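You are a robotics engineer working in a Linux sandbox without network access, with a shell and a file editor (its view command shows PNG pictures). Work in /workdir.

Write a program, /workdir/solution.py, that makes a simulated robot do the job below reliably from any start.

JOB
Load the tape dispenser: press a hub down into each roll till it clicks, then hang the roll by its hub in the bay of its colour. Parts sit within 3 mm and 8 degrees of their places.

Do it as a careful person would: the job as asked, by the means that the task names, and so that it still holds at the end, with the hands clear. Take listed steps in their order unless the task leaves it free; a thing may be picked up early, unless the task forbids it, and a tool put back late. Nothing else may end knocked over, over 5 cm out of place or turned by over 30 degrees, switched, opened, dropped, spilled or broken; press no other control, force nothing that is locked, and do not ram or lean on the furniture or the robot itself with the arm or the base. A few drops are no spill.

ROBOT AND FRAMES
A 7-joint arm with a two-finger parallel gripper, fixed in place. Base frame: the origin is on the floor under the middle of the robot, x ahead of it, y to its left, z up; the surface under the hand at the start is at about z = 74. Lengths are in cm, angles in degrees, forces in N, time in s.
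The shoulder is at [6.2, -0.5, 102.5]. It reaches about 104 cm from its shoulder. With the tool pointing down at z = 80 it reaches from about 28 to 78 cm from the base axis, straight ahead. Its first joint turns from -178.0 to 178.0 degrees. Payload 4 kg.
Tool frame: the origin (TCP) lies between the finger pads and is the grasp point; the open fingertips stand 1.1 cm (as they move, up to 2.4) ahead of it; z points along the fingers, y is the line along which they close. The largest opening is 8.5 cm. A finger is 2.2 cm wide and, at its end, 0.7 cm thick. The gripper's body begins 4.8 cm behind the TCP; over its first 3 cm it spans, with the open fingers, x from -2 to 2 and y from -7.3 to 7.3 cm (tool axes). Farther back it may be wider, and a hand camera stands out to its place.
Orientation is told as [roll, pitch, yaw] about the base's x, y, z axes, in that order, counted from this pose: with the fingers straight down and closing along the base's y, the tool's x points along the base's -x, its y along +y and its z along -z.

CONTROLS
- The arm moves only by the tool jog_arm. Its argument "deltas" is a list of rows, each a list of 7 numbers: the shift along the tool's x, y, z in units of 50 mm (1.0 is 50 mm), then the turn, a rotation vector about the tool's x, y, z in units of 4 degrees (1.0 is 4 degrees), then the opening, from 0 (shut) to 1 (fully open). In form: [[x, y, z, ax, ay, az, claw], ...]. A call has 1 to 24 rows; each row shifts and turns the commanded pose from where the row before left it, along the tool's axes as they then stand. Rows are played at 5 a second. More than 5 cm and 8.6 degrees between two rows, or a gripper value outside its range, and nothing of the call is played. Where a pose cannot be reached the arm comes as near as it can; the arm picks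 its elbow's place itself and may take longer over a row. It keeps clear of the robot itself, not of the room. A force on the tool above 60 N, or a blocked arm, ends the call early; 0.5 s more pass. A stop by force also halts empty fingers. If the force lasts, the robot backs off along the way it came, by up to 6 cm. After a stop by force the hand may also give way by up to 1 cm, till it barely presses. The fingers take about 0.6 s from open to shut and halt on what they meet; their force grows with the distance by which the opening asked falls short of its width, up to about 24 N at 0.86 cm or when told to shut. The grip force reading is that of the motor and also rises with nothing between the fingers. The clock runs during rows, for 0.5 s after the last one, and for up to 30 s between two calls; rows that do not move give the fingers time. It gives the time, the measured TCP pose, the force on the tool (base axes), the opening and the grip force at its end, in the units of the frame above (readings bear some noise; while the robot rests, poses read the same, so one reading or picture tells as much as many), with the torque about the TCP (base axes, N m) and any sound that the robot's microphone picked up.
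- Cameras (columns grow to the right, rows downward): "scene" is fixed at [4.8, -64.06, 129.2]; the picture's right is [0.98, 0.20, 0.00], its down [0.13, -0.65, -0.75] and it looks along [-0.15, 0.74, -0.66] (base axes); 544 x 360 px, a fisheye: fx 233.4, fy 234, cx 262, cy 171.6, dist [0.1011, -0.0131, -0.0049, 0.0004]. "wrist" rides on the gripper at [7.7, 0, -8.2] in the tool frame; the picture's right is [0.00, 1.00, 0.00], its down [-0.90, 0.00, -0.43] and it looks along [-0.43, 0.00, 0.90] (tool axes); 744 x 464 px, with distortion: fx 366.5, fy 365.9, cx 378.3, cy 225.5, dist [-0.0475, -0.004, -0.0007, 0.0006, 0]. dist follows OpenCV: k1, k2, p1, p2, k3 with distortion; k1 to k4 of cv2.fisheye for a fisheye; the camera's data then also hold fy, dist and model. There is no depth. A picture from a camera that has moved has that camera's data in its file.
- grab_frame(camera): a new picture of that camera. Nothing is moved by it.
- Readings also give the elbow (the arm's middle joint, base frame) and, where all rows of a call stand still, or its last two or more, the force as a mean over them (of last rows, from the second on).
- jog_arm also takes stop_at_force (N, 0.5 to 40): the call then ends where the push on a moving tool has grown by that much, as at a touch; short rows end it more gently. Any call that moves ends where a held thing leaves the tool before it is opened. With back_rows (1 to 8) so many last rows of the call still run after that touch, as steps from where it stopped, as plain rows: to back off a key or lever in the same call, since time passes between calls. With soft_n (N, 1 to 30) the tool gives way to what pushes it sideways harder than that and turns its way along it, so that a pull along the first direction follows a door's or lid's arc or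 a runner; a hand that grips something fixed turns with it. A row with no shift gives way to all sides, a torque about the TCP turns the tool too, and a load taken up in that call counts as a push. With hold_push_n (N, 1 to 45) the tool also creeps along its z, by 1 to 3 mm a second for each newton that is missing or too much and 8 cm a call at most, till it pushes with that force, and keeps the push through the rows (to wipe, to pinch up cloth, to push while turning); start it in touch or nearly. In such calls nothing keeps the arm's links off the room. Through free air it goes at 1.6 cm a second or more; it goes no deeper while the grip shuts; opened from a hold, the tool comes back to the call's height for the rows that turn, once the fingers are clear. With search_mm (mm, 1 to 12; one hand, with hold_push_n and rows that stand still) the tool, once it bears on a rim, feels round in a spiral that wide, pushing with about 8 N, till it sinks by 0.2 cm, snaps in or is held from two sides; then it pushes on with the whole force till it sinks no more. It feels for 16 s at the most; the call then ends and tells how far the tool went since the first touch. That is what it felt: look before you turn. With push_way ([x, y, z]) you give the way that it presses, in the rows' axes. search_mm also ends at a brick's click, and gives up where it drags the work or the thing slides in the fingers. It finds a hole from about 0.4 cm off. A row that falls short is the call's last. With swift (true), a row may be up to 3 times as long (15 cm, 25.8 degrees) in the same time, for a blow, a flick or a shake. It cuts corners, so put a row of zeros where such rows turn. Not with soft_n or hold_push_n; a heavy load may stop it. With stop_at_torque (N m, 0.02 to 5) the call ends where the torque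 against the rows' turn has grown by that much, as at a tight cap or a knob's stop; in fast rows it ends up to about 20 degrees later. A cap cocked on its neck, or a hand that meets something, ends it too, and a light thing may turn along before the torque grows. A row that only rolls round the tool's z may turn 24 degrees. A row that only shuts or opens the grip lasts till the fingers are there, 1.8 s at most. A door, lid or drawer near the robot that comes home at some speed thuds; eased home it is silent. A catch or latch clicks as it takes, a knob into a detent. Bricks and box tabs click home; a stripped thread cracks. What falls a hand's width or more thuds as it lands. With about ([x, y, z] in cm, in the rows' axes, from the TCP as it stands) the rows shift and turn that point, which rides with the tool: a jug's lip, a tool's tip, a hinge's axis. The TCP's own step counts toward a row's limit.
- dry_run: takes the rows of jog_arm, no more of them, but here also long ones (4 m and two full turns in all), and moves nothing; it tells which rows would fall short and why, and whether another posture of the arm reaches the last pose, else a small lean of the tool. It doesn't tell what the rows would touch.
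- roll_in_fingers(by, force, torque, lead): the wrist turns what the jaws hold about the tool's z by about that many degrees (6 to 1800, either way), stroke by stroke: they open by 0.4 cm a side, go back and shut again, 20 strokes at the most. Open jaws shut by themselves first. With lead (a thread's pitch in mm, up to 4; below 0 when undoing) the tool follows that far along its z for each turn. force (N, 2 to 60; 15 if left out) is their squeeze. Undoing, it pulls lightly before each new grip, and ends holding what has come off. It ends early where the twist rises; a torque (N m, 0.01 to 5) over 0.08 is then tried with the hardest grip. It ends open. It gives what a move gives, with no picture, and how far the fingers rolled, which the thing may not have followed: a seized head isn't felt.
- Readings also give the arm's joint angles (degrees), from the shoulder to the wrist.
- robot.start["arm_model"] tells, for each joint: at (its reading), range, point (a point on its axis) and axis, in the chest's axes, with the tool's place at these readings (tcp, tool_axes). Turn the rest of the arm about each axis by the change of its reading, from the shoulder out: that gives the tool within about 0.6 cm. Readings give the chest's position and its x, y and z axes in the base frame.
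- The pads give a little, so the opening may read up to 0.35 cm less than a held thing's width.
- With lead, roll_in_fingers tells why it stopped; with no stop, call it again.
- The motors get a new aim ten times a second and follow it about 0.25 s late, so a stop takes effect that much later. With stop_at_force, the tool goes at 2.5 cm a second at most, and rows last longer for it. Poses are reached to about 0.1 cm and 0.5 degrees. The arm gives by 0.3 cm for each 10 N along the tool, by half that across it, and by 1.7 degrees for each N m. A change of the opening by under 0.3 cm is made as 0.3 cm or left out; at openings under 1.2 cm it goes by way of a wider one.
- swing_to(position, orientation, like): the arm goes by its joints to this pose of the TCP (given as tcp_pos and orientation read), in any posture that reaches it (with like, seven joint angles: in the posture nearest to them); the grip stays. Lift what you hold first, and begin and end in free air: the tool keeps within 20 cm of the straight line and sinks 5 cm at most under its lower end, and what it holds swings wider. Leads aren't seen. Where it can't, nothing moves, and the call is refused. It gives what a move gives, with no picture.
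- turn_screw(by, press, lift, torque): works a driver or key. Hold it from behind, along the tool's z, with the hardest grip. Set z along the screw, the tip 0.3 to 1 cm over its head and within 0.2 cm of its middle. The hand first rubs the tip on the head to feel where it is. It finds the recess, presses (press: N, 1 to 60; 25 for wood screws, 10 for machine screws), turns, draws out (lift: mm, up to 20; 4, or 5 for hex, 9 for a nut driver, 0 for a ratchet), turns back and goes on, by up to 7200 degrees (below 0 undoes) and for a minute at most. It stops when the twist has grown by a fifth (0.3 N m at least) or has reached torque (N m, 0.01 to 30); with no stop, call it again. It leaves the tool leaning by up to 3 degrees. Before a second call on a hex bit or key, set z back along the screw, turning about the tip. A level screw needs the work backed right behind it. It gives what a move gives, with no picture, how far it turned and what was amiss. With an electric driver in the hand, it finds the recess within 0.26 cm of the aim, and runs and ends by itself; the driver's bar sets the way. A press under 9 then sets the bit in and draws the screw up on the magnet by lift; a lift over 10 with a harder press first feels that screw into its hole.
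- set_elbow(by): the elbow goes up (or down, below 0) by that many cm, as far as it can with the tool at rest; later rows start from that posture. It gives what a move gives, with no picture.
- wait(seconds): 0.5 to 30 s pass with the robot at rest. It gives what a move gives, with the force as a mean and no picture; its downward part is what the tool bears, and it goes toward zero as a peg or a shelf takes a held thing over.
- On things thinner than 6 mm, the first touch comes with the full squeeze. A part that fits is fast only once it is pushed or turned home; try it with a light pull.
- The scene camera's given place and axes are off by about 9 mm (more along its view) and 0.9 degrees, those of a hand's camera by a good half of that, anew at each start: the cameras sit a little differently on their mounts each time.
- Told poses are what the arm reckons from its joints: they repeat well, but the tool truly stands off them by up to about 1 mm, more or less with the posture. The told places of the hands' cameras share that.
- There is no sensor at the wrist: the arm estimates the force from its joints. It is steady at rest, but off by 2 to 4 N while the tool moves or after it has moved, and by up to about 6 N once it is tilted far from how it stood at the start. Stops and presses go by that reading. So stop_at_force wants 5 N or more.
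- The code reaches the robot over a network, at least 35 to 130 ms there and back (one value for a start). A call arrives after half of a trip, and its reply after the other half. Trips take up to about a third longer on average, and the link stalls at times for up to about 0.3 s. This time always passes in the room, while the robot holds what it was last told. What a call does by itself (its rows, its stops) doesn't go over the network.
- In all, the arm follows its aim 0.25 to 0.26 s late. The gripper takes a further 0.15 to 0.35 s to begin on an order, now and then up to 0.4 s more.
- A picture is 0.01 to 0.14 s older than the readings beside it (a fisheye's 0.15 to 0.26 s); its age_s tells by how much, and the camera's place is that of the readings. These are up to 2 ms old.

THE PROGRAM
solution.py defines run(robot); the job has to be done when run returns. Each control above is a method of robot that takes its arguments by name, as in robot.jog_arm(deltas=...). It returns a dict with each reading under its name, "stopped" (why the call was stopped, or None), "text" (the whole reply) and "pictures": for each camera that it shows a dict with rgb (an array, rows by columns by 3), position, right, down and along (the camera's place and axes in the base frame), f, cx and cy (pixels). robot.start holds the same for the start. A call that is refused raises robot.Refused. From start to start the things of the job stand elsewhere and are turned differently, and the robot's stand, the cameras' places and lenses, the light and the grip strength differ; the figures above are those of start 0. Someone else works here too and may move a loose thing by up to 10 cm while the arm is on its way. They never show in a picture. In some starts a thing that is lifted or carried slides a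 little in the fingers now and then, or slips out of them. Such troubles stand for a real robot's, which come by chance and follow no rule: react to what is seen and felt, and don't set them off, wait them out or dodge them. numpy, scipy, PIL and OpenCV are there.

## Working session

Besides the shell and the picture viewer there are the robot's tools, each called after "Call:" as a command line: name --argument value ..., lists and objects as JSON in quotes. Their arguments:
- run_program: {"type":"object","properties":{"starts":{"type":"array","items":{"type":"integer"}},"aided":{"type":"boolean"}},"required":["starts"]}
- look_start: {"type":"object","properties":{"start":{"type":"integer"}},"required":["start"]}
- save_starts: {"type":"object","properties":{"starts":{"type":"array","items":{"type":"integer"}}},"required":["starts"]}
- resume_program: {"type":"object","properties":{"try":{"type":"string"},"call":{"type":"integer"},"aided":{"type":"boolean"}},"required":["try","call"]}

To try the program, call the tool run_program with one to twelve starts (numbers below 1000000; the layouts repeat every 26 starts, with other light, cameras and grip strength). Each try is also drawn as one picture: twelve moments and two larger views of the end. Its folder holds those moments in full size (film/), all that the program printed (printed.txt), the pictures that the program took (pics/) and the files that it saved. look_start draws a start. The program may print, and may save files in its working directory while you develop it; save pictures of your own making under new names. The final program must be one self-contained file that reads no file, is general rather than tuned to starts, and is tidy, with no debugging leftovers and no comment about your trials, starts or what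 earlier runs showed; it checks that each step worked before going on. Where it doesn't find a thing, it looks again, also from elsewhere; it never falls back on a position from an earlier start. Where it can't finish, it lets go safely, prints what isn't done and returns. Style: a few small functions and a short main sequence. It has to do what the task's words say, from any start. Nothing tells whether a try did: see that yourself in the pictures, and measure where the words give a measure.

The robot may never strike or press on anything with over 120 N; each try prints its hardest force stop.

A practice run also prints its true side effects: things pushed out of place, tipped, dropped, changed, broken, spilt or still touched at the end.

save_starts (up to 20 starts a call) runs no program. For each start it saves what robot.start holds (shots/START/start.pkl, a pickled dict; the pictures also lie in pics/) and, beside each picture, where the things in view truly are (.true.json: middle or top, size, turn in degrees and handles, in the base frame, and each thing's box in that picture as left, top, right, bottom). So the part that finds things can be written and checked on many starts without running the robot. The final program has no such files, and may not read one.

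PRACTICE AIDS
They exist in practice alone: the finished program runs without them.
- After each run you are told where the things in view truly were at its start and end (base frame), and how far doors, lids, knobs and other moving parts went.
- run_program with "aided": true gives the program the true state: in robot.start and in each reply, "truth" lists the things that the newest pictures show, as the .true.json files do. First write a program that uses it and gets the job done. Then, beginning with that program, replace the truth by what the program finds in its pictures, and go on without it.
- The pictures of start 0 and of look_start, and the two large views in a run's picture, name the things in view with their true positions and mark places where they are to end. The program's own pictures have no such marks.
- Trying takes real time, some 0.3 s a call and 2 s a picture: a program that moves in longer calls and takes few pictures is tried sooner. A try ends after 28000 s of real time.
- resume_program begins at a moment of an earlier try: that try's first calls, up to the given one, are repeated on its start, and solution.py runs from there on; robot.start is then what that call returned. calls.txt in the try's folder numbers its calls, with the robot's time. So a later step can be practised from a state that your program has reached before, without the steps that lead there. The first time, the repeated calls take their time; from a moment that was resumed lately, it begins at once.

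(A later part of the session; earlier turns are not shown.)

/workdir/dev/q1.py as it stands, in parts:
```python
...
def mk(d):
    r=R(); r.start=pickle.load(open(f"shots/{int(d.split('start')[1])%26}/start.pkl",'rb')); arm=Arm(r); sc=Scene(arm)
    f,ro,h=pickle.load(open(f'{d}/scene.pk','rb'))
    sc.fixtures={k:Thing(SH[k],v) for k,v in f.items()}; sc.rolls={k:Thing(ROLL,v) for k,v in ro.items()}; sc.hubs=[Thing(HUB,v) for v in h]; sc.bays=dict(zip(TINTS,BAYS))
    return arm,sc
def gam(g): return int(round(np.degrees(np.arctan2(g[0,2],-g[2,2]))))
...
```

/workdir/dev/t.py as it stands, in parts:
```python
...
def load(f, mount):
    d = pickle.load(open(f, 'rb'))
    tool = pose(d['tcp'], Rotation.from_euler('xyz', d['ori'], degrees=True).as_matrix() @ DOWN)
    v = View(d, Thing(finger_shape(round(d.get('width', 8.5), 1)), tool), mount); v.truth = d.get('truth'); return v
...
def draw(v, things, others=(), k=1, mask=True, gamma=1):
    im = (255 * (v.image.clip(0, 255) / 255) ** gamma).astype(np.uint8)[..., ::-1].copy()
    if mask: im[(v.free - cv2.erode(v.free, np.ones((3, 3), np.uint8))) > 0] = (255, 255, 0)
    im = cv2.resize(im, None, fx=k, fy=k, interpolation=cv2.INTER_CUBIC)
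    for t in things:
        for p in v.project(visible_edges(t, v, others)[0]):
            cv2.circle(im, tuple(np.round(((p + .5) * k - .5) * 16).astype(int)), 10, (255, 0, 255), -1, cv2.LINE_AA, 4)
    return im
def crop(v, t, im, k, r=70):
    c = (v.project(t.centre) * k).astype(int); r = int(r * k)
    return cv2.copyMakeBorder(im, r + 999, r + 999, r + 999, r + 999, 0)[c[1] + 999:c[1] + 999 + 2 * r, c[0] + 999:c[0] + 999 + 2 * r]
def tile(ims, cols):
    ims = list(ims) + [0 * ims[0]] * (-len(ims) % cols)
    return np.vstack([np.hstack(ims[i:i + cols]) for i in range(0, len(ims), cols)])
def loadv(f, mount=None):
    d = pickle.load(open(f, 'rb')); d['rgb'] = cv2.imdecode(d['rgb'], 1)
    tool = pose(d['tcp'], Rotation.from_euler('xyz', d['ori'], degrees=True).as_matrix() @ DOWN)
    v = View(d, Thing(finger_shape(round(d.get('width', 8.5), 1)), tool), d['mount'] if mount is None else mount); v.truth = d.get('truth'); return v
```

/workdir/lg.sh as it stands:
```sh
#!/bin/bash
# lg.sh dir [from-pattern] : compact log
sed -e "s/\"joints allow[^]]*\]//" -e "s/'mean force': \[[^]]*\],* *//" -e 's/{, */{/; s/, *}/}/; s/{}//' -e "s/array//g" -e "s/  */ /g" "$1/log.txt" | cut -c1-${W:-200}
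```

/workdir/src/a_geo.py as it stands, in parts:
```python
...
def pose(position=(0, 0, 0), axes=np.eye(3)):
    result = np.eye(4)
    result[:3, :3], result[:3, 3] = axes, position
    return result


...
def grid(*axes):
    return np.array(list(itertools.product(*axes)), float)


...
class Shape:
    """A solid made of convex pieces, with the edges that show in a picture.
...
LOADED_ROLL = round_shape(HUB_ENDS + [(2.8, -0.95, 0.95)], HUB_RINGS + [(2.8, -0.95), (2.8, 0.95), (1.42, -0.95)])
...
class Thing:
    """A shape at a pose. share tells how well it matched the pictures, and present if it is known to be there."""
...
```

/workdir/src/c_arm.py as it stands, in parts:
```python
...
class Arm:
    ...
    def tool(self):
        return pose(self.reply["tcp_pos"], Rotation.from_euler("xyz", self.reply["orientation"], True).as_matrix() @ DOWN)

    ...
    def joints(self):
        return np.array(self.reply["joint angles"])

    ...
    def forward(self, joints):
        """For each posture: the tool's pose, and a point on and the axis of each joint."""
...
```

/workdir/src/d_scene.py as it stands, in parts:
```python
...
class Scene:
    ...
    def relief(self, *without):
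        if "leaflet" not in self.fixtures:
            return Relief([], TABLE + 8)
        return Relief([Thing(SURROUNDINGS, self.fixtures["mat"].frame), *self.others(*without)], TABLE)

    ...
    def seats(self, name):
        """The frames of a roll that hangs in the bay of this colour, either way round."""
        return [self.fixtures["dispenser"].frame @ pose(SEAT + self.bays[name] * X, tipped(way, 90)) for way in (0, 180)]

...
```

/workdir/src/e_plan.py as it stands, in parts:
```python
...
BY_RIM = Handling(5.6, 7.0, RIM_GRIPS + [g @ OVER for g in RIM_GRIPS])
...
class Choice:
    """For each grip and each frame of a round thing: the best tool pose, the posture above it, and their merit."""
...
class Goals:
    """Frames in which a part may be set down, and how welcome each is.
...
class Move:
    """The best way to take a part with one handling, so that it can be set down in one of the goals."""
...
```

Call:
run_program --starts '[129,128,121,105]' --aided true

```text
start 129: the program ran to its end; ended at 315 s after 114 calls; force stops 0; side effects: none; picture: runs/012_start129/film.png
truly, at the start (base frame, cm): tape dispenser middle [60.9, 14.6, 77.1], turned 76.0 degrees; cream tape roll middle [61.5, 41.0, 77.1], turned -89.0 degrees; red tape roll middle [52.3, 40.9, 77.1], turned -89.0 degrees; blue tape roll middle [61.6, 31.8, 77.1], turned -89.0 degrees; green tape roll middle [52.4, 31.7, 77.1], turned -89.0 degrees; tape hub middle [54.8, -0.5, 76.0], turned 117.0 degrees; tape hub middle [68.6, -22.7, 75.3], turned -1.0 degrees; tape hub middle [65.4, -5.2, 76.0], turned 107.0 degrees; tape hub middle [68.1, -14.8, 75.9], turned -58.0 degrees; roll block middle [57.0, 36.4, 75.4], turned -89.0 degrees
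truly, at the end (base frame, cm): tape dispenser middle [60.9, 14.6, 77.1], turned 76.0 degrees; cream tape roll middle [61.4, 40.9, 77.1], turned -89.0 degrees; red tape roll middle [52.3, 40.9, 77.1], turned -89.0 degrees; blue tape roll middle [61.6, 31.8, 77.1], turned -89.0 degrees; green tape roll middle [52.4, 31.7, 77.1], turned -89.0 degrees; tape hub middle [54.8, -0.5, 76.0], turned 117.0 degrees; tape hub middle [68.6, -22.7, 75.3], turned -1.0 degrees; tape hub middle [65.4, -5.2, 76.0], turned 107.0 degrees; tape hub middle [61.4, 40.9, 77.3], turned -111.0 degrees; roll block middle [57.0, 36.4, 75.4], turned -89.0 degrees; yellow t-shirt middle [65.3, 68.0, 77.5], its own corners (two of the hem, then the upper outer ends) [[57.2, 68.5, 74.2], [64.8, 70.3, 74.1], [66.9, 58.2, 74.1], [59.2, 75.3, 74.3]], the middle of its top edge [74.4, 62.8, 74.2], 17% lying open; green craft board middle [65.3, 14.0, 74.3], turned -89.0 degrees; dispenser leaflet middle [82.8, 14.2, 87.9], turned -89.0 degrees
Looking again: the part could not be set down.
Looking again: the thing is not in the fingers.
Looking again: the part could not be set down.
Looking again: the part could not be set down.
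Looking again: the part could not be set down.
Looking again: the part could not be set down.
Looking again: the part could not be set down.
Looking again: the part could not be set down.
Looking again: the part could not be set down.
Looking again: the part could not be set down.
Looking again: the part could not be set down.
Looking again: the part could not be set down.
Looking again: the part could not be set down.
Looking again: the part could not be set down.
Not done: these rolls do not hang in their bays: cream, red, blue, green

start 128: the program ran to its end; ended at 1162 s after 478 calls; force stops 0; side effects: none; picture: runs/012_start128/film.png
truly, at the start (base frame, cm): tape dispenser middle [73.6, 10.2, 77.1], turned -95.0 degrees; cream tape roll middle [77.5, 37.1, 77.1], turned -95.0 degrees; red tape roll middle [68.3, 37.9, 77.1], turned -95.0 degrees; blue tape roll middle [76.6, 27.9, 77.1], turned -95.0 degrees; green tape roll middle [67.5, 28.8, 77.1], turned -95.0 degrees; tape hub middle [60.1, -5.5, 75.9], turned 173.0 degrees; tape hub middle [67.2, -23.1, 75.3], turned -24.0 degrees; tape hub middle [77.5, -5.7, 75.9], turned -6.0 degrees; tape hub middle [73.4, -27.2, 75.3], turned -103.0 degrees
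truly, at the end (base frame, cm): tape dispenser middle [73.6, 10.2, 77.1], turned -95.0 degrees; cream tape roll middle [76.2, 18.2, 78.8], turned 175.0 degrees; red tape roll middle [75.6, 12.7, 78.8], turned 175.0 degrees; blue tape roll middle [75.1, 7.4, 78.8], turned 175.0 degrees; green tape roll middle [74.6, 2.1, 78.8], turned 175.0 degrees; tape hub middle [75.6, 12.7, 78.8], turned -5.0 degrees; tape hub middle [74.6, 2.1, 78.8], turned 175.0 degrees; tape hub middle [75.1, 7.4, 78.8], turned 175.0 degrees; tape hub middle [76.2, 18.2, 78.8], turned -6.0 degrees; hub block middle [68.4, -11.4, 75.3], turned -95.0 degrees; sticky pad middle [66.9, -53.7, 76.2], turned -90.0 degrees
Looking again: the thing is not in the fingers.
Looking again: the part could not be set down.
Looking again: a hub does not stand straight in its roll.
Looking again: a thing is not where it should be.
All four rolls hang in their bays.

start 121: the program ran to its end; ended at 1176 s after 509 calls; force stops 0; side effects: none; picture: runs/012_start121/film.png
truly, at the start (base frame, cm): tape dispenser middle [64.1, 5.4, 77.1], turned -6.0 degrees; cream tape roll middle [69.6, 34.5, 77.1], turned -90.0 degrees; red tape roll middle [60.4, 34.5, 77.1], turned -90.0 degrees; blue tape roll middle [69.7, 25.3, 77.1], turned -90.0 degrees; green tape roll middle [60.5, 25.3, 77.1], turned -90.0 degrees; tape hub middle [61.9, -11.3, 77.2], turned -90.0 degrees; tape hub middle [54.2, -33.3, 75.4], turned -114.0 degrees; tape hub middle [76.9, -15.5, 75.9], turned 84.0 degrees; tape hub middle [70.3, -22.2, 76.0], turned -44.0 degrees; hub block middle [65.2, -14.6, 75.3], turned -90.0 degrees
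truly, at the end (base frame, cm): tape dispenser middle [64.1, 5.4, 77.1], turned -6.0 degrees; cream tape roll middle [56.2, 8.0, 78.8], turned -95.0 degrees; red tape roll middle [61.6, 7.5, 78.8], turned -96.0 degrees; blue tape roll middle [67.1, 6.9, 78.8], turned 84.0 degrees; green tape roll middle [72.4, 6.4, 78.8], turned -96.0 degrees; tape hub middle [67.1, 6.9, 78.8], turned 84.0 degrees; tape hub middle [72.4, 6.4, 78.8], turned -96.0 degrees; tape hub middle [61.6, 7.5, 78.8], turned 84.0 degrees; tape hub middle [56.2, 8.0, 78.8], turned 85.0 degrees; hub block middle [65.1, -14.6, 75.3], turned -90.0 degrees; green craft board middle [73.1, 7.4, 74.3], turned -90.0 degrees; dispenser leaflet middle [90.7, 7.4, 87.9], turned -90.0 degrees
Looking again: a move was refused: it found no way there; nothing moved.
Looking again: a move was refused: it found no way there; nothing moved.
Looking again: a move was refused: it found no way there; nothing moved.
Looking again: a move was refused: it found no way there; nothing moved.
Looking again: a thing is not where it should be.
Looking again: a move was refused: it found no way there; nothing moved.
Looking again: a move was refused: it found no way there; nothing moved.
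All four rolls hang in their bays.

start 105: the program ran to its end; ended at 2004 s after 776 calls; force stops 0; side effects: none; picture: runs/012_start105/film.png
truly, at the start (base frame, cm): tape dispenser middle [68.3, 0.6, 77.1], turned -172.0 degrees; cream tape roll middle [72.2, 33.3, 77.1], turned -91.0 degrees; red tape roll middle [63.0, 33.5, 77.1], turned -91.0 degrees; blue tape roll middle [72.0, 24.1, 77.1], turned -91.0 degrees; green tape roll middle [62.8, 24.3, 77.1], turned -91.0 degrees; tape hub middle [57.3, -14.4, 75.9], turned -55.0 degrees; tape hub middle [59.8, -31.1, 75.3], turned -126.0 degrees; tape hub middle [70.1, -12.5, 77.2], turned -91.0 degrees; tape hub middle [76.2, -29.2, 75.3], turned -47.0 degrees; hub block middle [66.7, -15.7, 75.3], turned -91.0 degrees; green craft board middle [75.1, 6.1, 74.3], turned -91.0 degrees; roll block middle [67.5, 28.8, 75.4], turned -91.0 degrees; dispenser leaflet middle [92.7, 5.8, 87.9], turned -91.0 degrees
truly, at the end (base frame, cm): tape dispenser middle [68.4, 0.7, 77.1], turned -172.0 degrees; cream tape roll middle [76.6, 0.0, 78.8], turned 98.0 degrees; red tape roll middle [71.3, -0.8, 79.0], turned 97.0 degrees; blue tape roll middle [66.0, -1.5, 78.8], turned -82.0 degrees; green tape roll middle [60.6, -2.2, 78.8], turned -82.0 degrees; tape hub middle [71.3, -0.8, 79.0], turned 103.0 degrees; tape hub middle [76.6, 0.0, 78.8], turned -82.0 degrees; green craft board middle [75.1, 6.2, 74.3], turned -91.0 degrees; hub block middle [66.7, -15.7, 75.3], turned -91.0 degrees; dispenser leaflet middle [92.7, 5.8, 87.9], turned -91.0 degrees; roll block middle [67.6, 28.8, 75.4], turned -91.0 degrees
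Looking again: the thing is not in the fingers.
Looking again: a hub did not click home.
Looking again: the part could not be set down.
Looking again: a move was refused: it found no way there; nothing moved.
Looking again: the thing is not in the fingers.
Looking again: there is no room to press a hub.
Looking again: the part could not be set down.
Looking again: the part could not be set down.
Looking again: a hub did not click home.
Looking again: a hub did not click home.
Looking again: a thing is not where it should be.
Looking again: a thing is not where it should be.
Looking again: the thing is not in the fingers.
Not done: these rolls do not hang in their bays:
```

```bash
cd /workdir; ls runs | tail -5; for s in 129 128; do echo == $s; W=170 ./lg.sh runs/012_start$s | grep -B14 "SETBACK" | grep -v "off \[\|look" | head -n 48; done
```

```text
011_start129
012_start105
012_start121
012_start128
012_start129
== 129
[121] > deliver
[130] fit HUB view 14 share 0.71 [62.07 41.47 84.95] [-0.26 -0.23 0.94] moved [ 0.54 0.45 -0.65] 20.4 ('err', ([ 0.47, 0.37, -0.55]))
[130] fit ROLL view 14 share 0.78 [61.5 40.99 77.14] [ 0. -0. 1.] moved [-0.01 0.01 -0. ] 0.0 ('err', ([-0. , -0.01, 0.04]))
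[130] > back_off
[141] fit HUB view 15 share 0.64 [61.6 40.64 86.4 ] [-0.15 0.25 0.96] moved [ 0.2 -0.36 0.86] 16.9 ('err', ([0. , 0.04, 0.1 ]))
[141] fit ROLL view 15 share 0.65 [61.54 41.02 77.14] [ 0. -0. 1.] moved [0.04 0.03 0. ] 0.0 ('err', ([0.04, 0.02, 0.04]))
[141] > back_off
[151] fit HUB view 16 share 0.70 [62.07 41.41 84.88] [-0.26 -0.14 0.96] moved [ 0.59 0.34 -0.77] 17.2 ('err', ([ 0.57, 0.31, -0.72]))
[151] fit ROLL view 16 share 0.74 [61.5 40.98 77.14] [-0. -0. 1.] moved [-0.04 -0.04 -0. ] 0.0 ('err', ([-0. , -0.02, 0.04]))
[151] > back_off
[151] SETBACK the part could not be set down
[151] > back_off
[151] > deliver
[161] #57 swi 0 [48.2, 11.42, 85.75] F [2.4, -3.9, -2.7] w 2.0 {'stopped': 'the held thing left the tool; the commanded pose is now the ', 'heard': 'thud'}
[161] SETBACK the thing is not in the fingers
--
[283] fit ROLL view 31 share 0.80 [61.5 40.89 77.14] [-0. -0. 1.] moved [-0.03 -0.08 0. ] 0.0 ('err', ([-0. , -0.11, 0.04]))
[283] > lower_held 1.3
[286] #106 jog 10 12 [60.74, 40.4, 83.69] F [0.4, 1.2, 3.2] w 3.04 
[286] fit HUB view 32 share 0.71 [61.47 40.94 81.2 ] [-0. -0.01 1. ] moved [0. 0.06 0.05] 0.1 ('err', ([-0.03, -0.06, 0.1 ]))
[292] #108 jog 21 8 [60.69, 40.39, 80.71] F [0.5, 0.1, 1.9] w 3.04 
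[292] fit HUB view 33 share 0.73 [61.65 41.13 77.91] [-0.15 -0.12 0.98] moved [ 0.23 0.2 -0.31] 10.7 ('err', ([ 0.25, 0.13, -0.19]))
[292] < lower_held 0
[292] > back_off
[294] #110 jog 8 [60.62, 40.34, 87.7] F [-0.5, 1.9, 0.8] w 3.04 
[294] SETBACK the part could not be set down
[294] > back_off
[294] > deliver
[294] SETBACK the part could not be set down
[294] > back_off
[294] > deliver
[294] SETBACK the part could not be set down
[294] > back_off
[294] > deliver
[294] SETBACK the part could not be set down
[294] > back_off
[294] > deliver
[294] SETBACK the part could not be set down
[294] > back_off
[294] > deliver
[294] SETBACK the part could not be set down
[294] > back_off
[294] > deliver
[294] SETBACK the part could not be set down
[294] > back_off
[294] > deliver
[294] SETBACK the part could not be set down
[294] > back_off
== 128
[155] move w3.1 merit 3.7 lean 50 [76.67 27.92 78.66]
[155] move w3.1 merit 3.7 lean 70 [67.48 28.78 78.66]
[155] > take
[165] #56 jog 2 [58.24, 18.62, 85.47] F [1.2, -1.1, 0.9] w 4.29 
[172] fit HUB view 20 share 0.77 [62.36 11.58 75.99] [-0.01 0.99 0.16] moved [ 0.01 0.06 -0. ] 0.1 ('err', ([0.06, 0.08, 0.09]))
[172] > lower
[174] #61 jog 8 12 [62.17, 13.46, 80.89] F [-0.2, -1.0, -0.6] w 4.29 
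[179] #62 jog 22 8 [62.25, 13.54, 77.73] F [-0.4, 0.5, 0.5] w 4.29 
[179] < lower -0.07
[180] #63 jog 2 [62.25, 13.52, 77.84] F [-0.7, 0.2, 0.9] w 3.04 
[182] #64 jog 9 [62.23, 13.47, 83.51] F [0.2, -0.2, -1.8] w 2.0 {'stopped': 'stopped in row 8: the held thing left the tool; the commande'}
[182] SETBACK the thing is not in the fingers
--
[300] fit ROLL view 37 share 0.72 [77.02 37.12 77.16] [-0. -0. 1.] moved [-0.34 0.06 -0. ] 0.0 ('err', ([-0.08, 0.02, 0.06]))
[300] > lower_held 1.3
[303] #114 jog 10 12 [76.13, 36.32, 83.54] F [0.4, -0.1, 0.7] w 3.04 
[303] fit HUB view 38 share 0.62 [76.95 37.1 81.11] [ 0.01 -0. 1. ] moved [-0.02 -0.01 -0. ] 0.1 ('err', ([-0.05, -0. , 0.01]))
[308] #116 jog 20 8 [76.17, 36.31, 80.45] F [1.3, -0.9, -0.7] w 3.04 
[308] fit HUB view 39 share 0.70 [77.28 37.26 77.77] [-0.18 -0.13 0.98] moved [ 0.28 0.17 -0.26] 12.7 ('err', ([ 0.28, 0.16, -0.23]))
[308] < lower_held 0
[308] > back_off
[311] #118 jog 8 [76.19, 36.32, 87.51] F [0.3, -0.3, -0.9] w 3.04 
[311] SETBACK the part could not be set down
--
[688] fit HUB view 85 share 0.72 [77.01 37.18 78.44] [0.01 0.01 1. ] moved [-0.02 -0.04 0.02] 0.8 ('err', ([ 0.01, -0.02, 0.04]))
[688] < lower_held 1
[690] #276 jog 2 [76.06, 37.72, 80.73] F [-1.7, 1.2, 1.3] w 4.21 
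[690] > back_off
[693] #277 jog 7 [76.03, 37.66, 87.69] F [-1.7, 0.5, 0.8] w 4.21 
[693] < transfer 1
[693] > press_home
[695] #278 jog 2 [76.03, 37.66, 87.68] F [-1.6, 0.5, 0.8] w 1.59 
[702] fit ROLL view 86 share 0.77 [77. 37.21 77.16] [-0. -0. 1.] moved [-0.04 0.08 0. ] 0.0 ('err', ([-0. , 0.01, 0.06]))
[702] fit HUB view 86 share 0.74 [77.04 37.19 78.55] [ 0.08 -0.03 1. ] moved [-0. 0.06 1.19] 5.1 ('err', ([ 0.04, -0.01, 0.15]))
[702] SETBACK a hub does not stand straight in its roll
--
[975] #396 jog 2 [75.51, 11.35, 79.88] F [1.4, 1.0, 0.5] w 6.87 
[975] > back_off
[977] #397 jog 7 [75.5, 11.29, 86.96] F [1.2, 1.2, -1.8] w 6.87 
[977] < transfer 1
[977] fit LOADED_ROLL view 118 share 0.86 [75.65 12.8 78.77] [-0.09 -1. -0.02] moved [-0. 0.03 -0.03] 1.3 ('err', ([ 0.05, 0.1 , -0.03]))
[977] < hang 1
[977] > transfer
[977] move w3.1 merit 6.2 lean -20 [67.49 28.81 78.76]
[977] > take
[980] #399 jog 2 [75.49, 11.33, 86.89] F [1.5, 0.9, -1.2] w 4.29 
[984] fit HUB view 119 share 0.13 [76.86 37.24 77.3 ] [-0. -0. 1.] moved [-0.16 0.06 0. ] 0.0 ('err', ([4.36, 4.34, 1.9 ]))
[984] SETBACK a thing is not where it should be
```

```bash
cd /workdir; for s in 129 128 121 105; do tail -n1 runs/012_start$s/log.txt; ls -l --time-style=+%T runs/012_start$s/{v000.pk,log.txt} | awk '{print $6}'; done; cat > dev/m.py <<'EOF'
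import sys, glob, cv2, numpy as np
d = sys.argv[1]; ims = []
for a in sys.argv[2:]:
    if ':' in a: d, a = 'runs/' + a.split(':')[0], a.split(':')[1]
    v, _, k = a.partition('.')
    f = sorted(glob.glob(f'{d}/f{int(v):03}_*.jpg'), key=lambda f: int(f.split('_')[-1][:-4]))[int(k or 0)]
    im = cv2.imread(f); m = (im[..., 0] > 150) & (im[..., 2] > 150) & (im[..., 1] < im[..., 2] - 70) & (im[..., 1] < im[..., 0] - 70)
    ys, xs = np.nonzero(m); c = (int(np.median(xs)), int(np.median(ys))) if len(xs) else (372, 280); r = 100
    im = cv2.copyMakeBorder(im, r, r, r, r, 0)[c[1]:c[1] + 2 * r, c[0]:c[0] + 2 * r]
    im = cv2.resize(im, None, fx=1.6, fy=1.6, interpolation=cv2.INTER_CUBIC); cv2.putText(im, d[-3:] + ' ' + a, (4, 16), 0, .5, (0, 255, 255), 1); ims.append(im)
n = 4; ims += [0 * ims[0]] * (-len(ims) % n)
cv2.imwrite('/tmp/o.jpg', np.vstack([np.hstack(ims[i:i + n]) for i in range(0, len(ims), n)]))
EOF
python dev/m.py runs/012_start129 14 15 16 33 012_start128:38 39 85 86.1; W=170 ./lg.sh runs/012_start105 | grep -B7 "SETBACK" | grep -v "off \[\|look\|^--" | head -n 90
```

```text
[314] END 92.40020413
16:55:29
16:50:43
[1162] END 263.661757958
17:04:29
16:50:42
[1175] END 174.648443976
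17:02:54
16:50:44
[2004] END 419.631602966
17:13:10
16:50:40
[125] < lower -0.12
[126] #40 jog 2 [55.47, -14.35, 77.7] F [0.1, -0.2, -0.2] w 3.02 
[129] #41 jog 9 [55.41, -14.36, 84.82] F [0.2, -0.5, -1.2] w 3.02 
[129] > deliver
[133] #43 swi 0 [64.06, -8.49, 86.23] F [-0.9, 1.5, 0.1] w 2.02 {'stopped': 'the held thing left the tool; the commanded pose is now the '}
[133] SETBACK the thing is not in the fingers
[263] < lower 0.26
[268] #87 jog 23 40 [73.04, 33.76, 81.19] F [-7.8, -3.6, 23.5] w 1.69 
[271] #88 jog 9 [72.89, 33.69, 87.91] F [-1.1, -1.3, -0.9] w 1.66 
[271] fit HUB view 25 share 0.82 [72.53 33.53 77.37] [ 0.05 -0.04 1. ] moved [0.34 0.15 0.03] 1.6 ('err', ([-0.07, 0.03, -0.03]))
[271] SETBACK a hub did not click home
[448] fit HUB view 44 share 0.61 [72.32 23.71 86.5 ] [0.02 0.28 0.96] moved [ 0. -0.34 0.76] 16.1 ('err', ([ 0.02, -0.09, 0.1 ]))
[448] fit ROLL view 44 share 0.67 [72.05 24.03 77.16] [0. 0. 1.] moved [ 0.08 -0.03 0. ] 0.0 ('err', ([ 0.05, -0.07, 0.06]))
[448] > back_off
[458] fit HUB view 45 share 0.66 [72.64 24.17 85.01] [-0.26 -0.07 0.96] moved [ 0.59 0.17 -0.66] 15.8 ('err', ([ 0.54, 0.17, -0.59]))
[458] fit ROLL view 45 share 0.84 [72. 24.07 77.16] [0. 0. 1.] moved [-0.04 0.03 0. ] 0.0 ('err', ([ 0. , -0.03, 0.06]))
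[458] > back_off
[458] SETBACK the part could not be set down
[476] fit HUB view 48 share 0.68 [ 56.4 -13.64 75.78] [-0.68 -0.68 0.26] moved [ 0.76 0.77 -0.29] 6.2 ('err', ([ 0.4 , 0.36, -0.52]))
[476] < lower_held 0
[476] > back_off
[479] #166 jog 8 [54.33, -15.65, 84.63] F [0.0, -1.0, -0.3] w 3.02 
[481] SETBACK a move was refused: it found no way there; nothing moved
[669] < lower 0.03
[670] #237 jog 2 [60.56, 23.92, 80.36] F [0.5, -0.3, -1.6] w 0.79 
[673] #238 jog 9 [60.5, 23.93, 87.48] F [1.2, 0.0, -1.9] w 0.76 
[673] > deliver
[683] #241 swi 0 [58.99, -11.17, 84.94] F [-0.1, 0.5, -1.1] w 0.0 {'stopped': 'the held thing left the tool; the commanded pose is now the '}
[683] SETBACK the thing is not in the fingers
[754] < lower_held 1
[756] #268 jog 2 [62.82, 24.6, 78.91] F [-0.5, 0.8, -0.1] w 6.8 
[756] > back_off
[758] #269 jog 7 [62.91, 24.6, 85.96] F [0.3, -2.4, 1.7] w 6.8 
[758] < transfer 1
[758] > press_home
[758] SETBACK there is no room to press a hub
[952] > back_off
[955] #343 jog 8 [62.53, 34.19, 89.57] F [-0.9, -1.8, -1.9] w 3.02 
[956] fit HUB view 103 share 0.69 [62.78 33.8 86.22] [ 0.2 -0.44 0.88] moved [-0.11 0.37 0.52] 28.8 ('err', ([0.08, 0. , 0.12]))
[956] fit ROLL view 103 share 0.69 [62.92 33.6 77.15] [0. 0. 1.] moved [-0.08 0.12 0. ] 0.0 ('err', ([ 0.02, -0. , 0.05]))
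[956] > back_off
[956] SETBACK the part could not be set down
[1093] fit HUB view 120 share 0.59 [62.71 33.23 86.07] [-0.15 0.21 0.97] moved [ 0.13 -0.17 0.38] 15.1 ('err', ([ 0.31, -0.47, -0.23]))
[1093] fit ROLL view 120 share 0.69 [62.86 33.59 77.15] [0. 0. 1.] moved [-0.04 0.06 0. ] 0.0 ('err', ([ 0.06, -0.01, 0.05]))
[1093] > back_off
[1096] fit HUB view 121 share 0.59 [62.57 33.75 85.66] [ 0.13 -0.25 0.96] moved [-0.17 0.27 -0.01] 16.2 ('err', ([ 0.07, -0.25, -0.34]))
[1096] fit ROLL view 121 share 0.78 [62.86 33.59 77.15] [0. 0. 1.] moved [0. 0. 0.] 0.0 ('err', ([ 0.06, -0.01, 0.05]))
[1096] > back_off
[1096] SETBACK the part could not be set down
[1351] < lower 0.24
[1357] #501 jog 23 40 [63.43, 34.22, 81.18] F [-9.0, -3.4, 26.9] w 1.22 
[1360] #502 jog 9 [63.37, 33.9, 87.87] F [1.4, 0.6, -1.0] w 1.58 
[1360] fit HUB view 148 share 0.82 [63.2 33.84 77.57] [-0.03 -0.04 1. ] moved [0.34 0.33 0.09] 5.7 ('err', ([0.1 , 0.04, 0.17]))
[1360] SETBACK a hub did not click home
[1437] < lower 0.26
[1443] #530 jog 23 40 [64.03, 34.31, 81.13] F [-4.7, -5.0, 24.4] w 1.87 
[1444] #531 jog 9 [63.74, 34.17, 82.75] F [0.4, 0.1, -1.5] w 1.44 {'stopped': 'stopped in row 4: the held thing left the tool; the commande'}
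[1444] fit HUB view 156 share 0.67 [63.32 33.87 77.33] [0.04 0.03 1. ] moved [ 0.2 0.03 -0.13] 4.7 ('err', ([-0.08, -0.13, -0.07]))
[1444] SETBACK a hub did not click home
[1580] < transfer 0
[1580] > transfer
[1580] move w3.1 merit 5.8 lean 20 [62.91 24.29 78.76]
[1580] > take
[1584] #596 jog 2 [62.55, 24.24, 85.84] F [1.4, 0.6, -1.9] w 4.36 
[1586] fit HUB view 178 share 0.17 [73.05 33.39 77.31] [-0. -0. 1.] moved [ 0.32 -0.11 0. ] 0.0 ('err', ([5.45, 4.59, 1.91]))
[1586] SETBACK a thing is not where it should be
[1694] < transfer 1
[1694] > transfer
[1694] move w3.1 merit 6.1 lean -20 [72.23 33.26 78.76]
[1694] > take
[1696] #639 jog 2 [72.07, 33.0, 86.07] F [1.7, 0.8, -1.0] w 4.32 
[1698] fit HUB view 191 share 0.13 [63.46 33.71 77.31] [0. 0. 1.] moved [ 0.04 -0.26 -0. ] 0.0 ('err', ([-4.14, 4.91, 1.91]))
[1698] SETBACK a thing is not where it should be
[1849] fit LOADED_ROLL view 211 share 0.77 [65.52 -1.6 79.87] [-0.98 -0.14 0.15] moved [-0.46 -0.1 -0.13] 8.8 ('err', ([-0.58, -0.1 , -0.13]))
[1849] < lower_held 0
[1849] > back_off
[1852] #705 jog 8 [64.76, -1.61, 87.92] F [1.2, 0.3, -0.1] w 5.62 
[1860] #707 swi 0 [64.63, -13.02, 88.44] F [1.0, 0.2, -0.8] w 4.46 {'stopped': 'the held thing left the tool; the commanded pose is now the '}
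[1860] SETBACK the thing is not in the fingers
```

View /tmp/o.jpg

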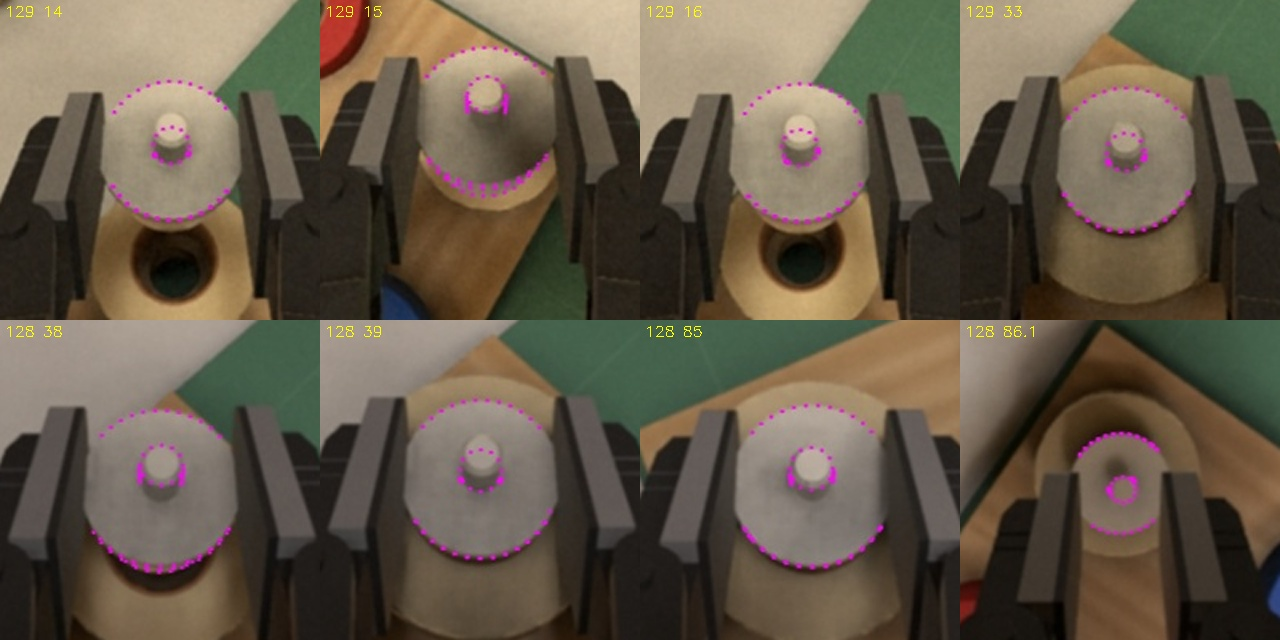

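```bash
cd /workdir; W=150 ./lg.sh runs/012_start105 | awk -F'[][]' '$2>=205 && $2<=272' | grep -v "look\|^\[[0-9]*\] [<>] \(lower\|back\)" | head -n 42; echo; W=260 ./lg.sh runs/012_start128 | awk -F'[][]' '$2>=700 && $2<=900' | grep "survey \|> [pht]\|SETB\|< trans"
```

```text
[205] #65 jog 9 [69.97, -12.51, 87.13] F [0.4, -1.3, -2.0] w 3.02 
[205] off [ 0.07 -0.04 -0.03] 0.2
[205] > deliver
[208] fit HUB view 21 share 0.79 [72.06 33.24 85.54] [0.05 0.02 1. ] moved [-0.12 -0.08 -0.07] 3.4 ('err', ([-0.04, -0.06, -0.16]))
[208] fit ROLL view 21 share 0.71 [72.18 33.27 77.16] [0. 0. 1.] moved [-0.01 0. 0. ] 0.0 ('err', ([-0.02, -0.03, 0.06]))
[212] #68 jog 10 12 [72.03, 33.17, 84.04] F [0.8, -0.8, 1.3] w 3.02 
[212] off [ 0.03 -0.01 0.03] 0.3
[212] fit HUB view 22 share 0.83 [72.22 33.28 81.05] [-0.01 0.01 1. ] moved [-0.01 0.03 -0.03] 0.3 ('err', ([-0.08, -0.12, -0.15]))
[217] #70 jog 20 8 [72.02, 33.14, 80.95] F [0.2, 0.2, 0.2] w 3.02 
[217] off [-0. 0. -0.1] 0.2
[217] fit HUB view 23 share 0.81 [72.29 33.38 78.22] [-0.02 -0.02 1. ] moved [0.11 0.12 0.27] 2.0 ('err', ([-0.01, -0.02, 0.12]))
[218] #72 jog 2 [72.03, 33.15, 80.99] F [0.3, 0.2, 0.3] w 4.25 
[221] #73 jog 7 [71.94, 33.12, 88.02] F [0.5, -0.1, -2.1] w 4.25 
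[221] off [-0.09 0. -0.03] 0.2
[221] < transfer 1
[221] > press_home
[223] #74 jog 2 [71.96, 33.13, 88.0] F [0.5, -0.1, -2.1] w 1.58 
[225] fit ROLL view 24 share 0.86 [72.31 33.36 77.15] [0. 0. 1.] moved [ 0.13 0.09 -0. ] 0.0 ('err', ([ 0.01, -0.04, 0.05]))
[225] fit HUB view 24 share 0.83 [72.18 33.38 77.34] [ 0.02 -0.02 1. ] moved [ 0. 0.12 -0.02] 1.9 ('err', ([-0.12, -0.02, -0.06]))
[228] #77 jog 8 12 [72.88, 33.68, 84.16] F [-1.4, -1.7, 0.3] w 1.58 
[228] off [-0. -0.01 -0.01] 0.2
[233] #78 jog 22 6 [72.88, 33.62, 81.23] F [-1.6, 0.2, 2.3] w 1.66 
[233] off [-0. -0.07 0.26] 0.2
[238] #79 jog 23 34 [73.2, 33.77, 81.2] F [-5.5, -1.5, 19.7] w 1.66 
[238] off [0.32 0.08 2.03] 0.7
[241] #80 jog 9 [72.88, 33.66, 88.03] F [0.1, -0.1, -2.1] w 1.66 
[241] off [-0. -0.03 0.06] 0.1
[243] #81 jog 8 12 [72.91, 33.7, 84.06] F [-1.6, 0.5, 0.2] w 1.66 
[243] off [ 0.03 0.01 -0.11] 0.1
[248] #82 jog 22 6 [72.84, 33.65, 81.21] F [-0.5, 0.4, 3.0] w 1.66 
[248] off [-0.04 -0.04 0.24] 0.1
[253] #83 jog 23 40 [73.1, 33.79, 81.18] F [-5.7, -2.1, 21.0] w 1.66 
[253] off [0.22 0.1 2.01] 0.6
[256] #84 jog 9 [72.9, 33.66, 87.98] F [0.0, 0.6, -0.9] w 1.66 
[256] off [ 0.02 -0.03 0.01] 0.1
[258] #85 jog 8 12 [72.91, 33.68, 84.07] F [-0.1, -0.2, 0.4] w 1.66 
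[258] off [ 0.03 -0.01 -0.1 ] 0.1
[263] #86 jog 22 6 [72.91, 33.7, 81.23] F [-1.9, -0.8, 4.4] w 1.66 
[263] off [0.03 0.01 0.26] 0.1
[268] #87 jog 23 40 [73.04, 33.76, 81.19] F [-7.8, -3.6, 23.5] w 1.69 
[268] off [0.16 0.07 2.02] 0.6
[271] #88 jog 9 [72.89, 33.69, 87.91] F [-1.1, -1.3, -0.9] w 1.66 

[702] SETBACK a hub does not stand straight in its roll
[722] survey {'roll block': ([72.5, 32.9], 0.85), 'mat': ([78.4, 9.8], 0.93), 'leaflet': ([86.6, 9.1], 0.82), 'hub block': ([68.4, -11.4], 0.9), 'dispenser': ([73.6, 10.2], 0.73)}
[722] survey {'cream': ([77.0, 37.2, 77.2], 0, 0.82, True), 'red': ([68.4, 38.0, 77.2], 0, 0.88, True), 'blue': ([76.6, 27.9, 77.2], 0, 0.88, True), 'green': ([67.5, 28.8, 77.2], 0, 0.91, True)}
[722] survey [([77.0, 37.2, 77.3], 0, 0.53), ([67.1, -22.8, 75.4], 82, 0.48), ([78.0, 38.3, 79.5], 77, 0.4)]
[722] > transfer
[722] < transfer 0
[722] > transfer
[722] < transfer 0
[722] > transfer
[749] > take
[800] < transfer 1
[800] > press_home
[828] > transfer
[828] < transfer 0
[828] > hang green
[828] > transfer
[828] > take
[868] < transfer 1
[868] > transfer
[868] > take
```

```bash
cd /workdir; grep -n -i -B1 "refus" runs/012_start121/calls.txt | cut -c1-260 | head -n 20; W=150 ./lg.sh runs/012_start121 | grep -B3 "SETBACK" | grep -v "^--" | head -n 32
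```

```text
[611] #242 jog 9 [59.66, 34.04, 85.81] F [-0.4, 0.9, 0.6] w 5.54 
[611] off [-0.02 -0.06 0.1 ] 0.2
[611] > deliver
[616] SETBACK a move was refused: it found no way there; nothing moved
[678] #271 jog 9 [59.67, 24.9, 85.89] F [-0.1, -1.3, 1.2] w 5.51 
[678] off [-0.02 -0.06 0.08] 0.2
[678] > deliver
[682] SETBACK a move was refused: it found no way there; nothing moved
[743] #301 jog 9 [59.74, 33.92, 85.94] F [0.0, -0.4, 2.2] w 5.51 
[743] off [-0.01 -0.07 0.12] 0.3
[743] > deliver
[748] SETBACK a move was refused: it found no way there; nothing moved
[807] #330 jog 9 [59.75, 33.95, 85.93] F [-1.2, 0.0, 1.4] w 5.51 
[807] off [-0.02 -0.08 0.11] 0.1
[807] > deliver
[812] SETBACK a move was refused: it found no way there; nothing moved
[856] #353 jog 2 [63.25, -22.63, 103.19] F [0.2, -0.4, 0.1] w 7.06 
[860] look 108 #355 [51. 60. 1. 55. 40. 77. 66.]
[860] fit LOADED_ROLL view 108 share 0.39 [60.31 34.49 77.26] [-0. -0. 1.] moved [-0.09 -0.05 0. ] 0.0 ('err', ([-0.19, -0.01, -0.14]))
[860] SETBACK a thing is not where it should be
[903] #376 jog 9 [59.67, 34.12, 85.98] F [-0.3, 0.4, 0.6] w 5.54 
[903] off [-0.06 -0.01 0.15] 0.1
[903] > deliver
[908] SETBACK a move was refused: it found no way there; nothing moved
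[1014] #425 jog 9 [69.39, 26.05, 85.87] F [3.5, -0.4, 0.5] w 5.51 
[1014] off [0.02 0.03 0.15] 0.3
[1014] > deliver
[1020] SETBACK a move was refused: it found no way there; nothing moved
```

```bash
cd /workdir; W=150 ./lg.sh runs/012_start128 | awk -F'[][]' '$2>=828' | grep "fit LOADED\|fit HUB\|> hang" | cut -c1-90 | head -n 24; python - <<'EOF'
exec(open('/workdir/dev/t.py').read())
ims=[]
v = loadv('/workdir/runs/012_start128/v119.pk')
t = Thing(Shape([grid((-.1,.1),(-.1,.1),(-3,-2.9))], rings=[(0,0,0,0.5),(0,0,0,1.0)], step=.25), pose((77.45,37.1,76.2)))
ims.append(crop(v, t, draw(v, [], k=6, mask=False), 6, 45)); ims.append(crop(v, t, draw(v, [t], k=6, mask=False), 6, 45))
cv2.imwrite('/tmp/o.png', tile(ims, 2))
EOF
```

```text
[828] fit HUB view 101 share 0.77 [67.48 28.89 77.27] [ 0.04 -0.07 1. ] moved [ 0.05 0.07 
[828] > hang green
[838] fit LOADED_ROLL view 102 share 0.89 [67.49 28.85 77.15] [-0. -0. 1.] moved [0.11 0.0
[856] fit LOADED_ROLL view 103 share 0.86 [74.66 2.04 85.75] [-0.09 -1. 0.01] moved [ 0.02
[859] fit LOADED_ROLL view 104 share 0.76 [74.62 1.98 81.68] [-0.1 -1. 0.01] moved [-0. -0
[864] fit LOADED_ROLL view 105 share 0.70 [74.63 2.05 78.94] [-0.08 -1. 0.02] moved [-0. 0
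[868] fit LOADED_ROLL view 106 share 0.85 [74.62 2.13 78.75] [-0.09 -1. -0.01] moved [-0.0
[931] fit HUB view 113 share 0.18 [77.44 38.11 79.81] [-0.1 0.3 -0.95] moved [0.45 0.45 0.
[931] > hang red
[945] fit LOADED_ROLL view 114 share 0.87 [68.3 37.98 77.15] [ 0. -0. 1.] moved [-0.06 0. 
[965] fit LOADED_ROLL view 115 share 0.78 [75.63 12.75 85.68] [-0.09 -1. -0. ] moved [ 0.0
[968] fit LOADED_ROLL view 116 share 0.76 [75.65 12.74 81.77] [-0.09 -1. 0. ] moved [-0.01
[973] fit LOADED_ROLL view 117 share 0.68 [75.62 12.78 78.86] [-0.1 -1. 0. ] moved [-0. 0.
[977] fit LOADED_ROLL view 118 share 0.86 [75.65 12.8 78.77] [-0.09 -1. -0.02] moved [-0. 
[984] fit HUB view 119 share 0.13 [76.86 37.24 77.3 ] [-0. -0. 1.] moved [-0.16 0.06 0. ] 
[1038] fit HUB view 126 share 0.78 [67.42 28.88 77.25] [ 0.05 -0.07 1. ] moved [-0.08 0.11
[1053] fit HUB view 127 share 0.75 [67.53 28.88 77.14] [ 0.03 -0.07 1. ] moved [ 0.1 0. -0
[1053] > hang cream
[1062] fit LOADED_ROLL view 128 share 0.78 [67.56 28.81 77.25] [-0. -0. 1.] moved [ 0.08 -
[1082] fit LOADED_ROLL view 129 share 0.73 [76.07 18.24 85.6 ] [-0.08 -1. -0.01] moved [-0
[1085] fit LOADED_ROLL view 130 share 0.71 [76.13 18.14 81.78] [-0.08 -1. 0.01] moved [ 0.
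[1090] fit LOADED_ROLL view 131 share 0.74 [76.17 18.08 78.82] [-0.09 -1. -0.02] moved [-0
[1094] fit LOADED_ROLL view 132 share 0.80 [76.18 18.3 78.76] [-0.1 -0.99 -0.03] moved [ 0
[1094] > hang blue
```

View /tmp/o.png

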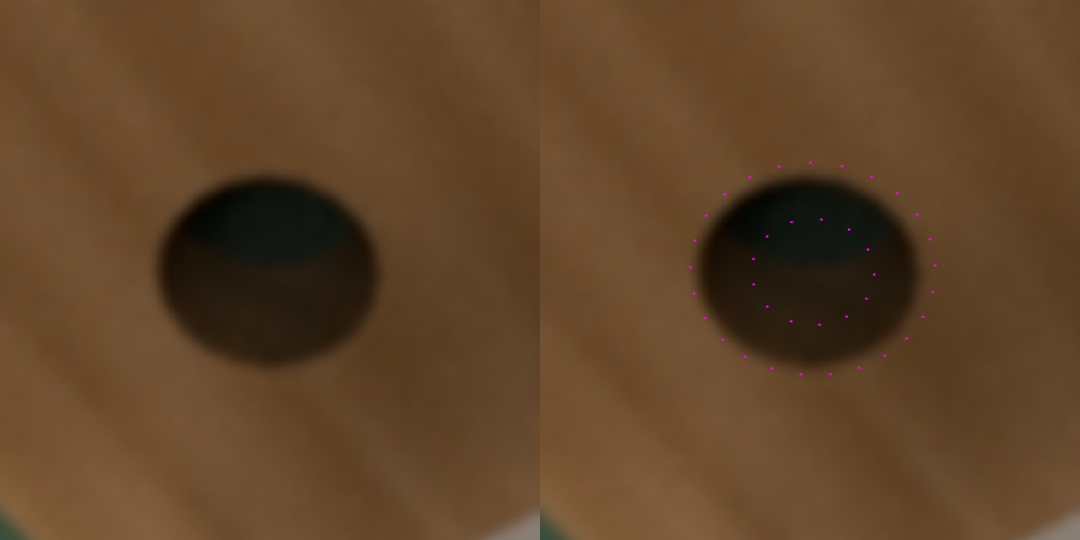

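```bash
cd /workdir; sed -n '241,247p;270,275p;424,429p' runs/012_start121/calls.txt | cut -c1-250; W=150 ./lg.sh runs/012_start121 | awk -F'[][]' '$2>=540' | grep "look\|> hang\|SETB\|^.[0-9]*. move\|> deliver" | grep -A2 "> hang\|> deliver" | grep -v "^--" | head -n 50; python - <<'EOF'
import pickle; s = pickle.load(open('/workdir/shots/17/start.pkl','rb')); print(s['arm_model']['range'])
EOF
```

```text
241 608.3 s jog_arm
242 610.7 s jog_arm
243 615.5 s swing_to
244 621.0 s swing_to
245 621.1 s grab_frame
246 624.0 s jog_arm
247 624.1 s grab_frame
270 675.2 s jog_arm
271 677.7 s jog_arm
272 682.5 s swing_to
273 684.8 s jog_arm
274 689.5 s swing_to
275 689.6 s grab_frame
424 1011.5 s jog_arm
425 1014.1 s jog_arm
426 1016.2 s swing_to
427 1020.0 s swing_to
428 1023.2 s swing_to
429 1026.0 s swing_to
[556] > hang green
[556] move w5.6 merit 3.2 lean -40 [72.34 6.38 78.75]
[562] look 63 #220 [ 8. 66. -1. 43. -32. 94. -54.]
[573] > deliver
[582] look 64 #228 [ 13. 41. 1. 112. -33. -25. 18.]
[585] look 65 #230 [ 11. 46. -1. 112. -29. -30. 14.]
[595] > hang red
[595] move w5.6 merit 3.1 lean 50 [61.57 7.45 78.75]
[599] look 68 #238 [ 33. 41. -1. 116. -8. -27. 5.]
[611] > deliver
[616] SETBACK a move was refused: it found no way there; nothing moved
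[616] > deliver
[621] look 69 #245 [ 28. 38. 0. 124. -11. -32. 4.]
[624] look 70 #247 [ 28. 45. -0. 124. -10. -40. 3.]
[658] > hang red
[658] move w5.6 merit 3.1 lean 50 [61.6 7.43 78.75]
[666] look 78 #267 [ 28. 38. 0. 124. -12. -32. 5.]
[678] > deliver
[682] SETBACK a move was refused: it found no way there; nothing moved
[685] > deliver
[690] look 79 #275 [ 34. 40. 0. 116. -6. -26. 3.]
[692] look 80 #277 [ 34. 46. 0. 116. -6. -32. 3.]
[725] > hang red
[725] move w5.6 merit 3.0 lean 50 [61.6 7.43 78.75]
[732] look 88 #297 [ 33. 40. -1. 116. -7. -26. 4.]
[743] > deliver
[748] SETBACK a move was refused: it found no way there; nothing moved
[748] > deliver
[753] look 89 #304 [ 34. 40. -0. 116. -6. -26. 3.]
[756] look 90 #306 [ 33. 46. -0. 116. -6. -33. 3.]
[789] > hang red
[789] move w5.6 merit 3.3 lean 50 [61.61 7.44 78.75]
[796] look 98 #326 [ 33. 40. -0. 116. -6. -26. 4.]
[807] > deliver
[812] SETBACK a move was refused: it found no way there; nothing moved
[812] > deliver
[817] look 99 #333 [ 34. 40. -0. 116. -6. -26. 3.]
[820] look 100 #335 [ 33. 46. -1. 116. -6. -32. 2.]
[853] > hang red
[853] move w5.6 merit 4.7 lean -40 [61.6 7.42 78.75]
[860] look 108 #355 [51. 60. 1. 55. 40. 77. 66.]
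[884] > hang red
[884] move w5.6 merit 4.4 lean 50 [61.6 7.41 78.76]
[892] look 115 #372 [ 34. 40. 0. 116. -6. -26. 4.]
[903] > deliver
[908] SETBACK a move was refused: it found no way there; nothing moved
[908] > deliver
[913] look 116 #379 [ 33. 41. -0. 116. -6. -27. 3.]
[916] look 117 #381 [ 32. 45. -2. 113. -5. -24. 2.]
[948] > hang red
[[-175.0, 175.0], [-126.0, 126.0], [-175.0, 175.0], [2.0, 145.0], [-175.0, 175.0], [-117.0, 117.0], [-175.0, 175.0]]
```

```bash
cd /workdir; cat > dev/q3.py <<'EOF'
exec(open('dev/q1.py').read().split("if __name__")[0])
arm, sc = mk('runs/008_start121'); sc.hubs = []
for r in sc.rolls.values(): r.shape = LOADED_ROLL
sc.rolls['green'].frame = sc.seats('green')[0]
m = Move(sc, sc.rolls['red'], BY_RIM, Goals(sc.fixtures['dispenser'], sc.seats('red'), (1, 0)))
print(m.merit, gam(m.grip), m.joints.round())
c = Choice(arm, sc.relief(m.part), m.goals.frames, [m.grip], BY_RIM.points); print(c.merit, c.joints.round(), c.tool[0, :, :3].round(2))
for q in c.joints[0]:
    for s in np.linspace(0, 1, 7):
        f, p, h = arm.forward((m.joints + s * (q - m.joints))[None]); print(f[0, :3, 3].round(), f[0, :3, 2].round(1), 'wrist', p[0, 5].round(), 'elbow', p[0, 3].round())
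EOF
python dev/q3.py
```

```text
3.1229878029136744 50 [ 34.  41.   0. 116.  -6. -26.   3.]
[[ -inf 2.079]] [[[   0.    0.    0.    0.    0.    0.    0.]
  [  -1.   34.  -22.  122.  -62.  -28. -132.]]] [[[ 0.76 -0.1  -0.64 63.16]
  [-0.08 -0.99  0.06  7.29]
  [-0.64 -0.   -0.77 79.5 ]]

 [[-0.76  0.1   0.64 60.05]
  [ 0.08  0.99 -0.06  7.61]
  [-0.64  0.   -0.77 79.5 ]]]
[60. 34. 86.] [ 0.7  0.4 -0.6] wrist [ 39.  22. 106.] elbow [ 29.  15. 134.]
[ 74.  35. 107.] [ 0.9  0.4 -0.3] wrist [ 48.  22. 117.] elbow [ 27.  11. 137.]
[ 81.  30. 134.] [0.9 0.4 0.1] wrist [ 52.  19. 132.] elbow [ 24.   7. 140.]
[ 76.  21. 161.] [0.9 0.3 0.4] wrist [ 49.  13. 148.] elbow [ 20.   4. 142.]
[ 61.  11. 185.] [0.7 0.1 0.7] wrist [ 40.   7. 163.] elbow [ 16.   1. 143.]
[ 36.   3. 201.] [0.4 0.  0.9] wrist [ 25.   2. 172.] elbow [ 11.  -0. 144.]
[  6.   0. 207.] [-0. -0.  1.] wrist [  6.   0. 176.] elbow [  6.  -1. 145.]
[60. 34. 86.] [ 0.7  0.4 -0.6] wrist [ 39.  22. 106.] elbow [ 29.  15. 134.]
[61. 30. 86.] [ 0.7  0.3 -0.6] wrist [ 40.  20. 106.] elbow [ 30.  12. 135.]
[62. 25. 87.] [ 0.7  0.2 -0.7] wrist [ 40.  18. 107.] elbow [ 30.   9. 136.]
[63. 20. 87.] [ 0.7  0.1 -0.7] wrist [ 40.  16. 108.] elbow [ 30.   7. 136.]
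[62. 16. 87.] [ 0.7  0.1 -0.7] wrist [ 41.  14. 109.] elbow [ 30.   4. 137.]
[62. 11. 87.] [ 0.7 -0.  -0.7] wrist [ 41.  12. 109.] elbow [ 30.   2. 137.]
[60.  8. 87.] [ 0.6 -0.1 -0.8] wrist [ 40.  10. 110.] elbow [ 29.  -1. 138.]
```

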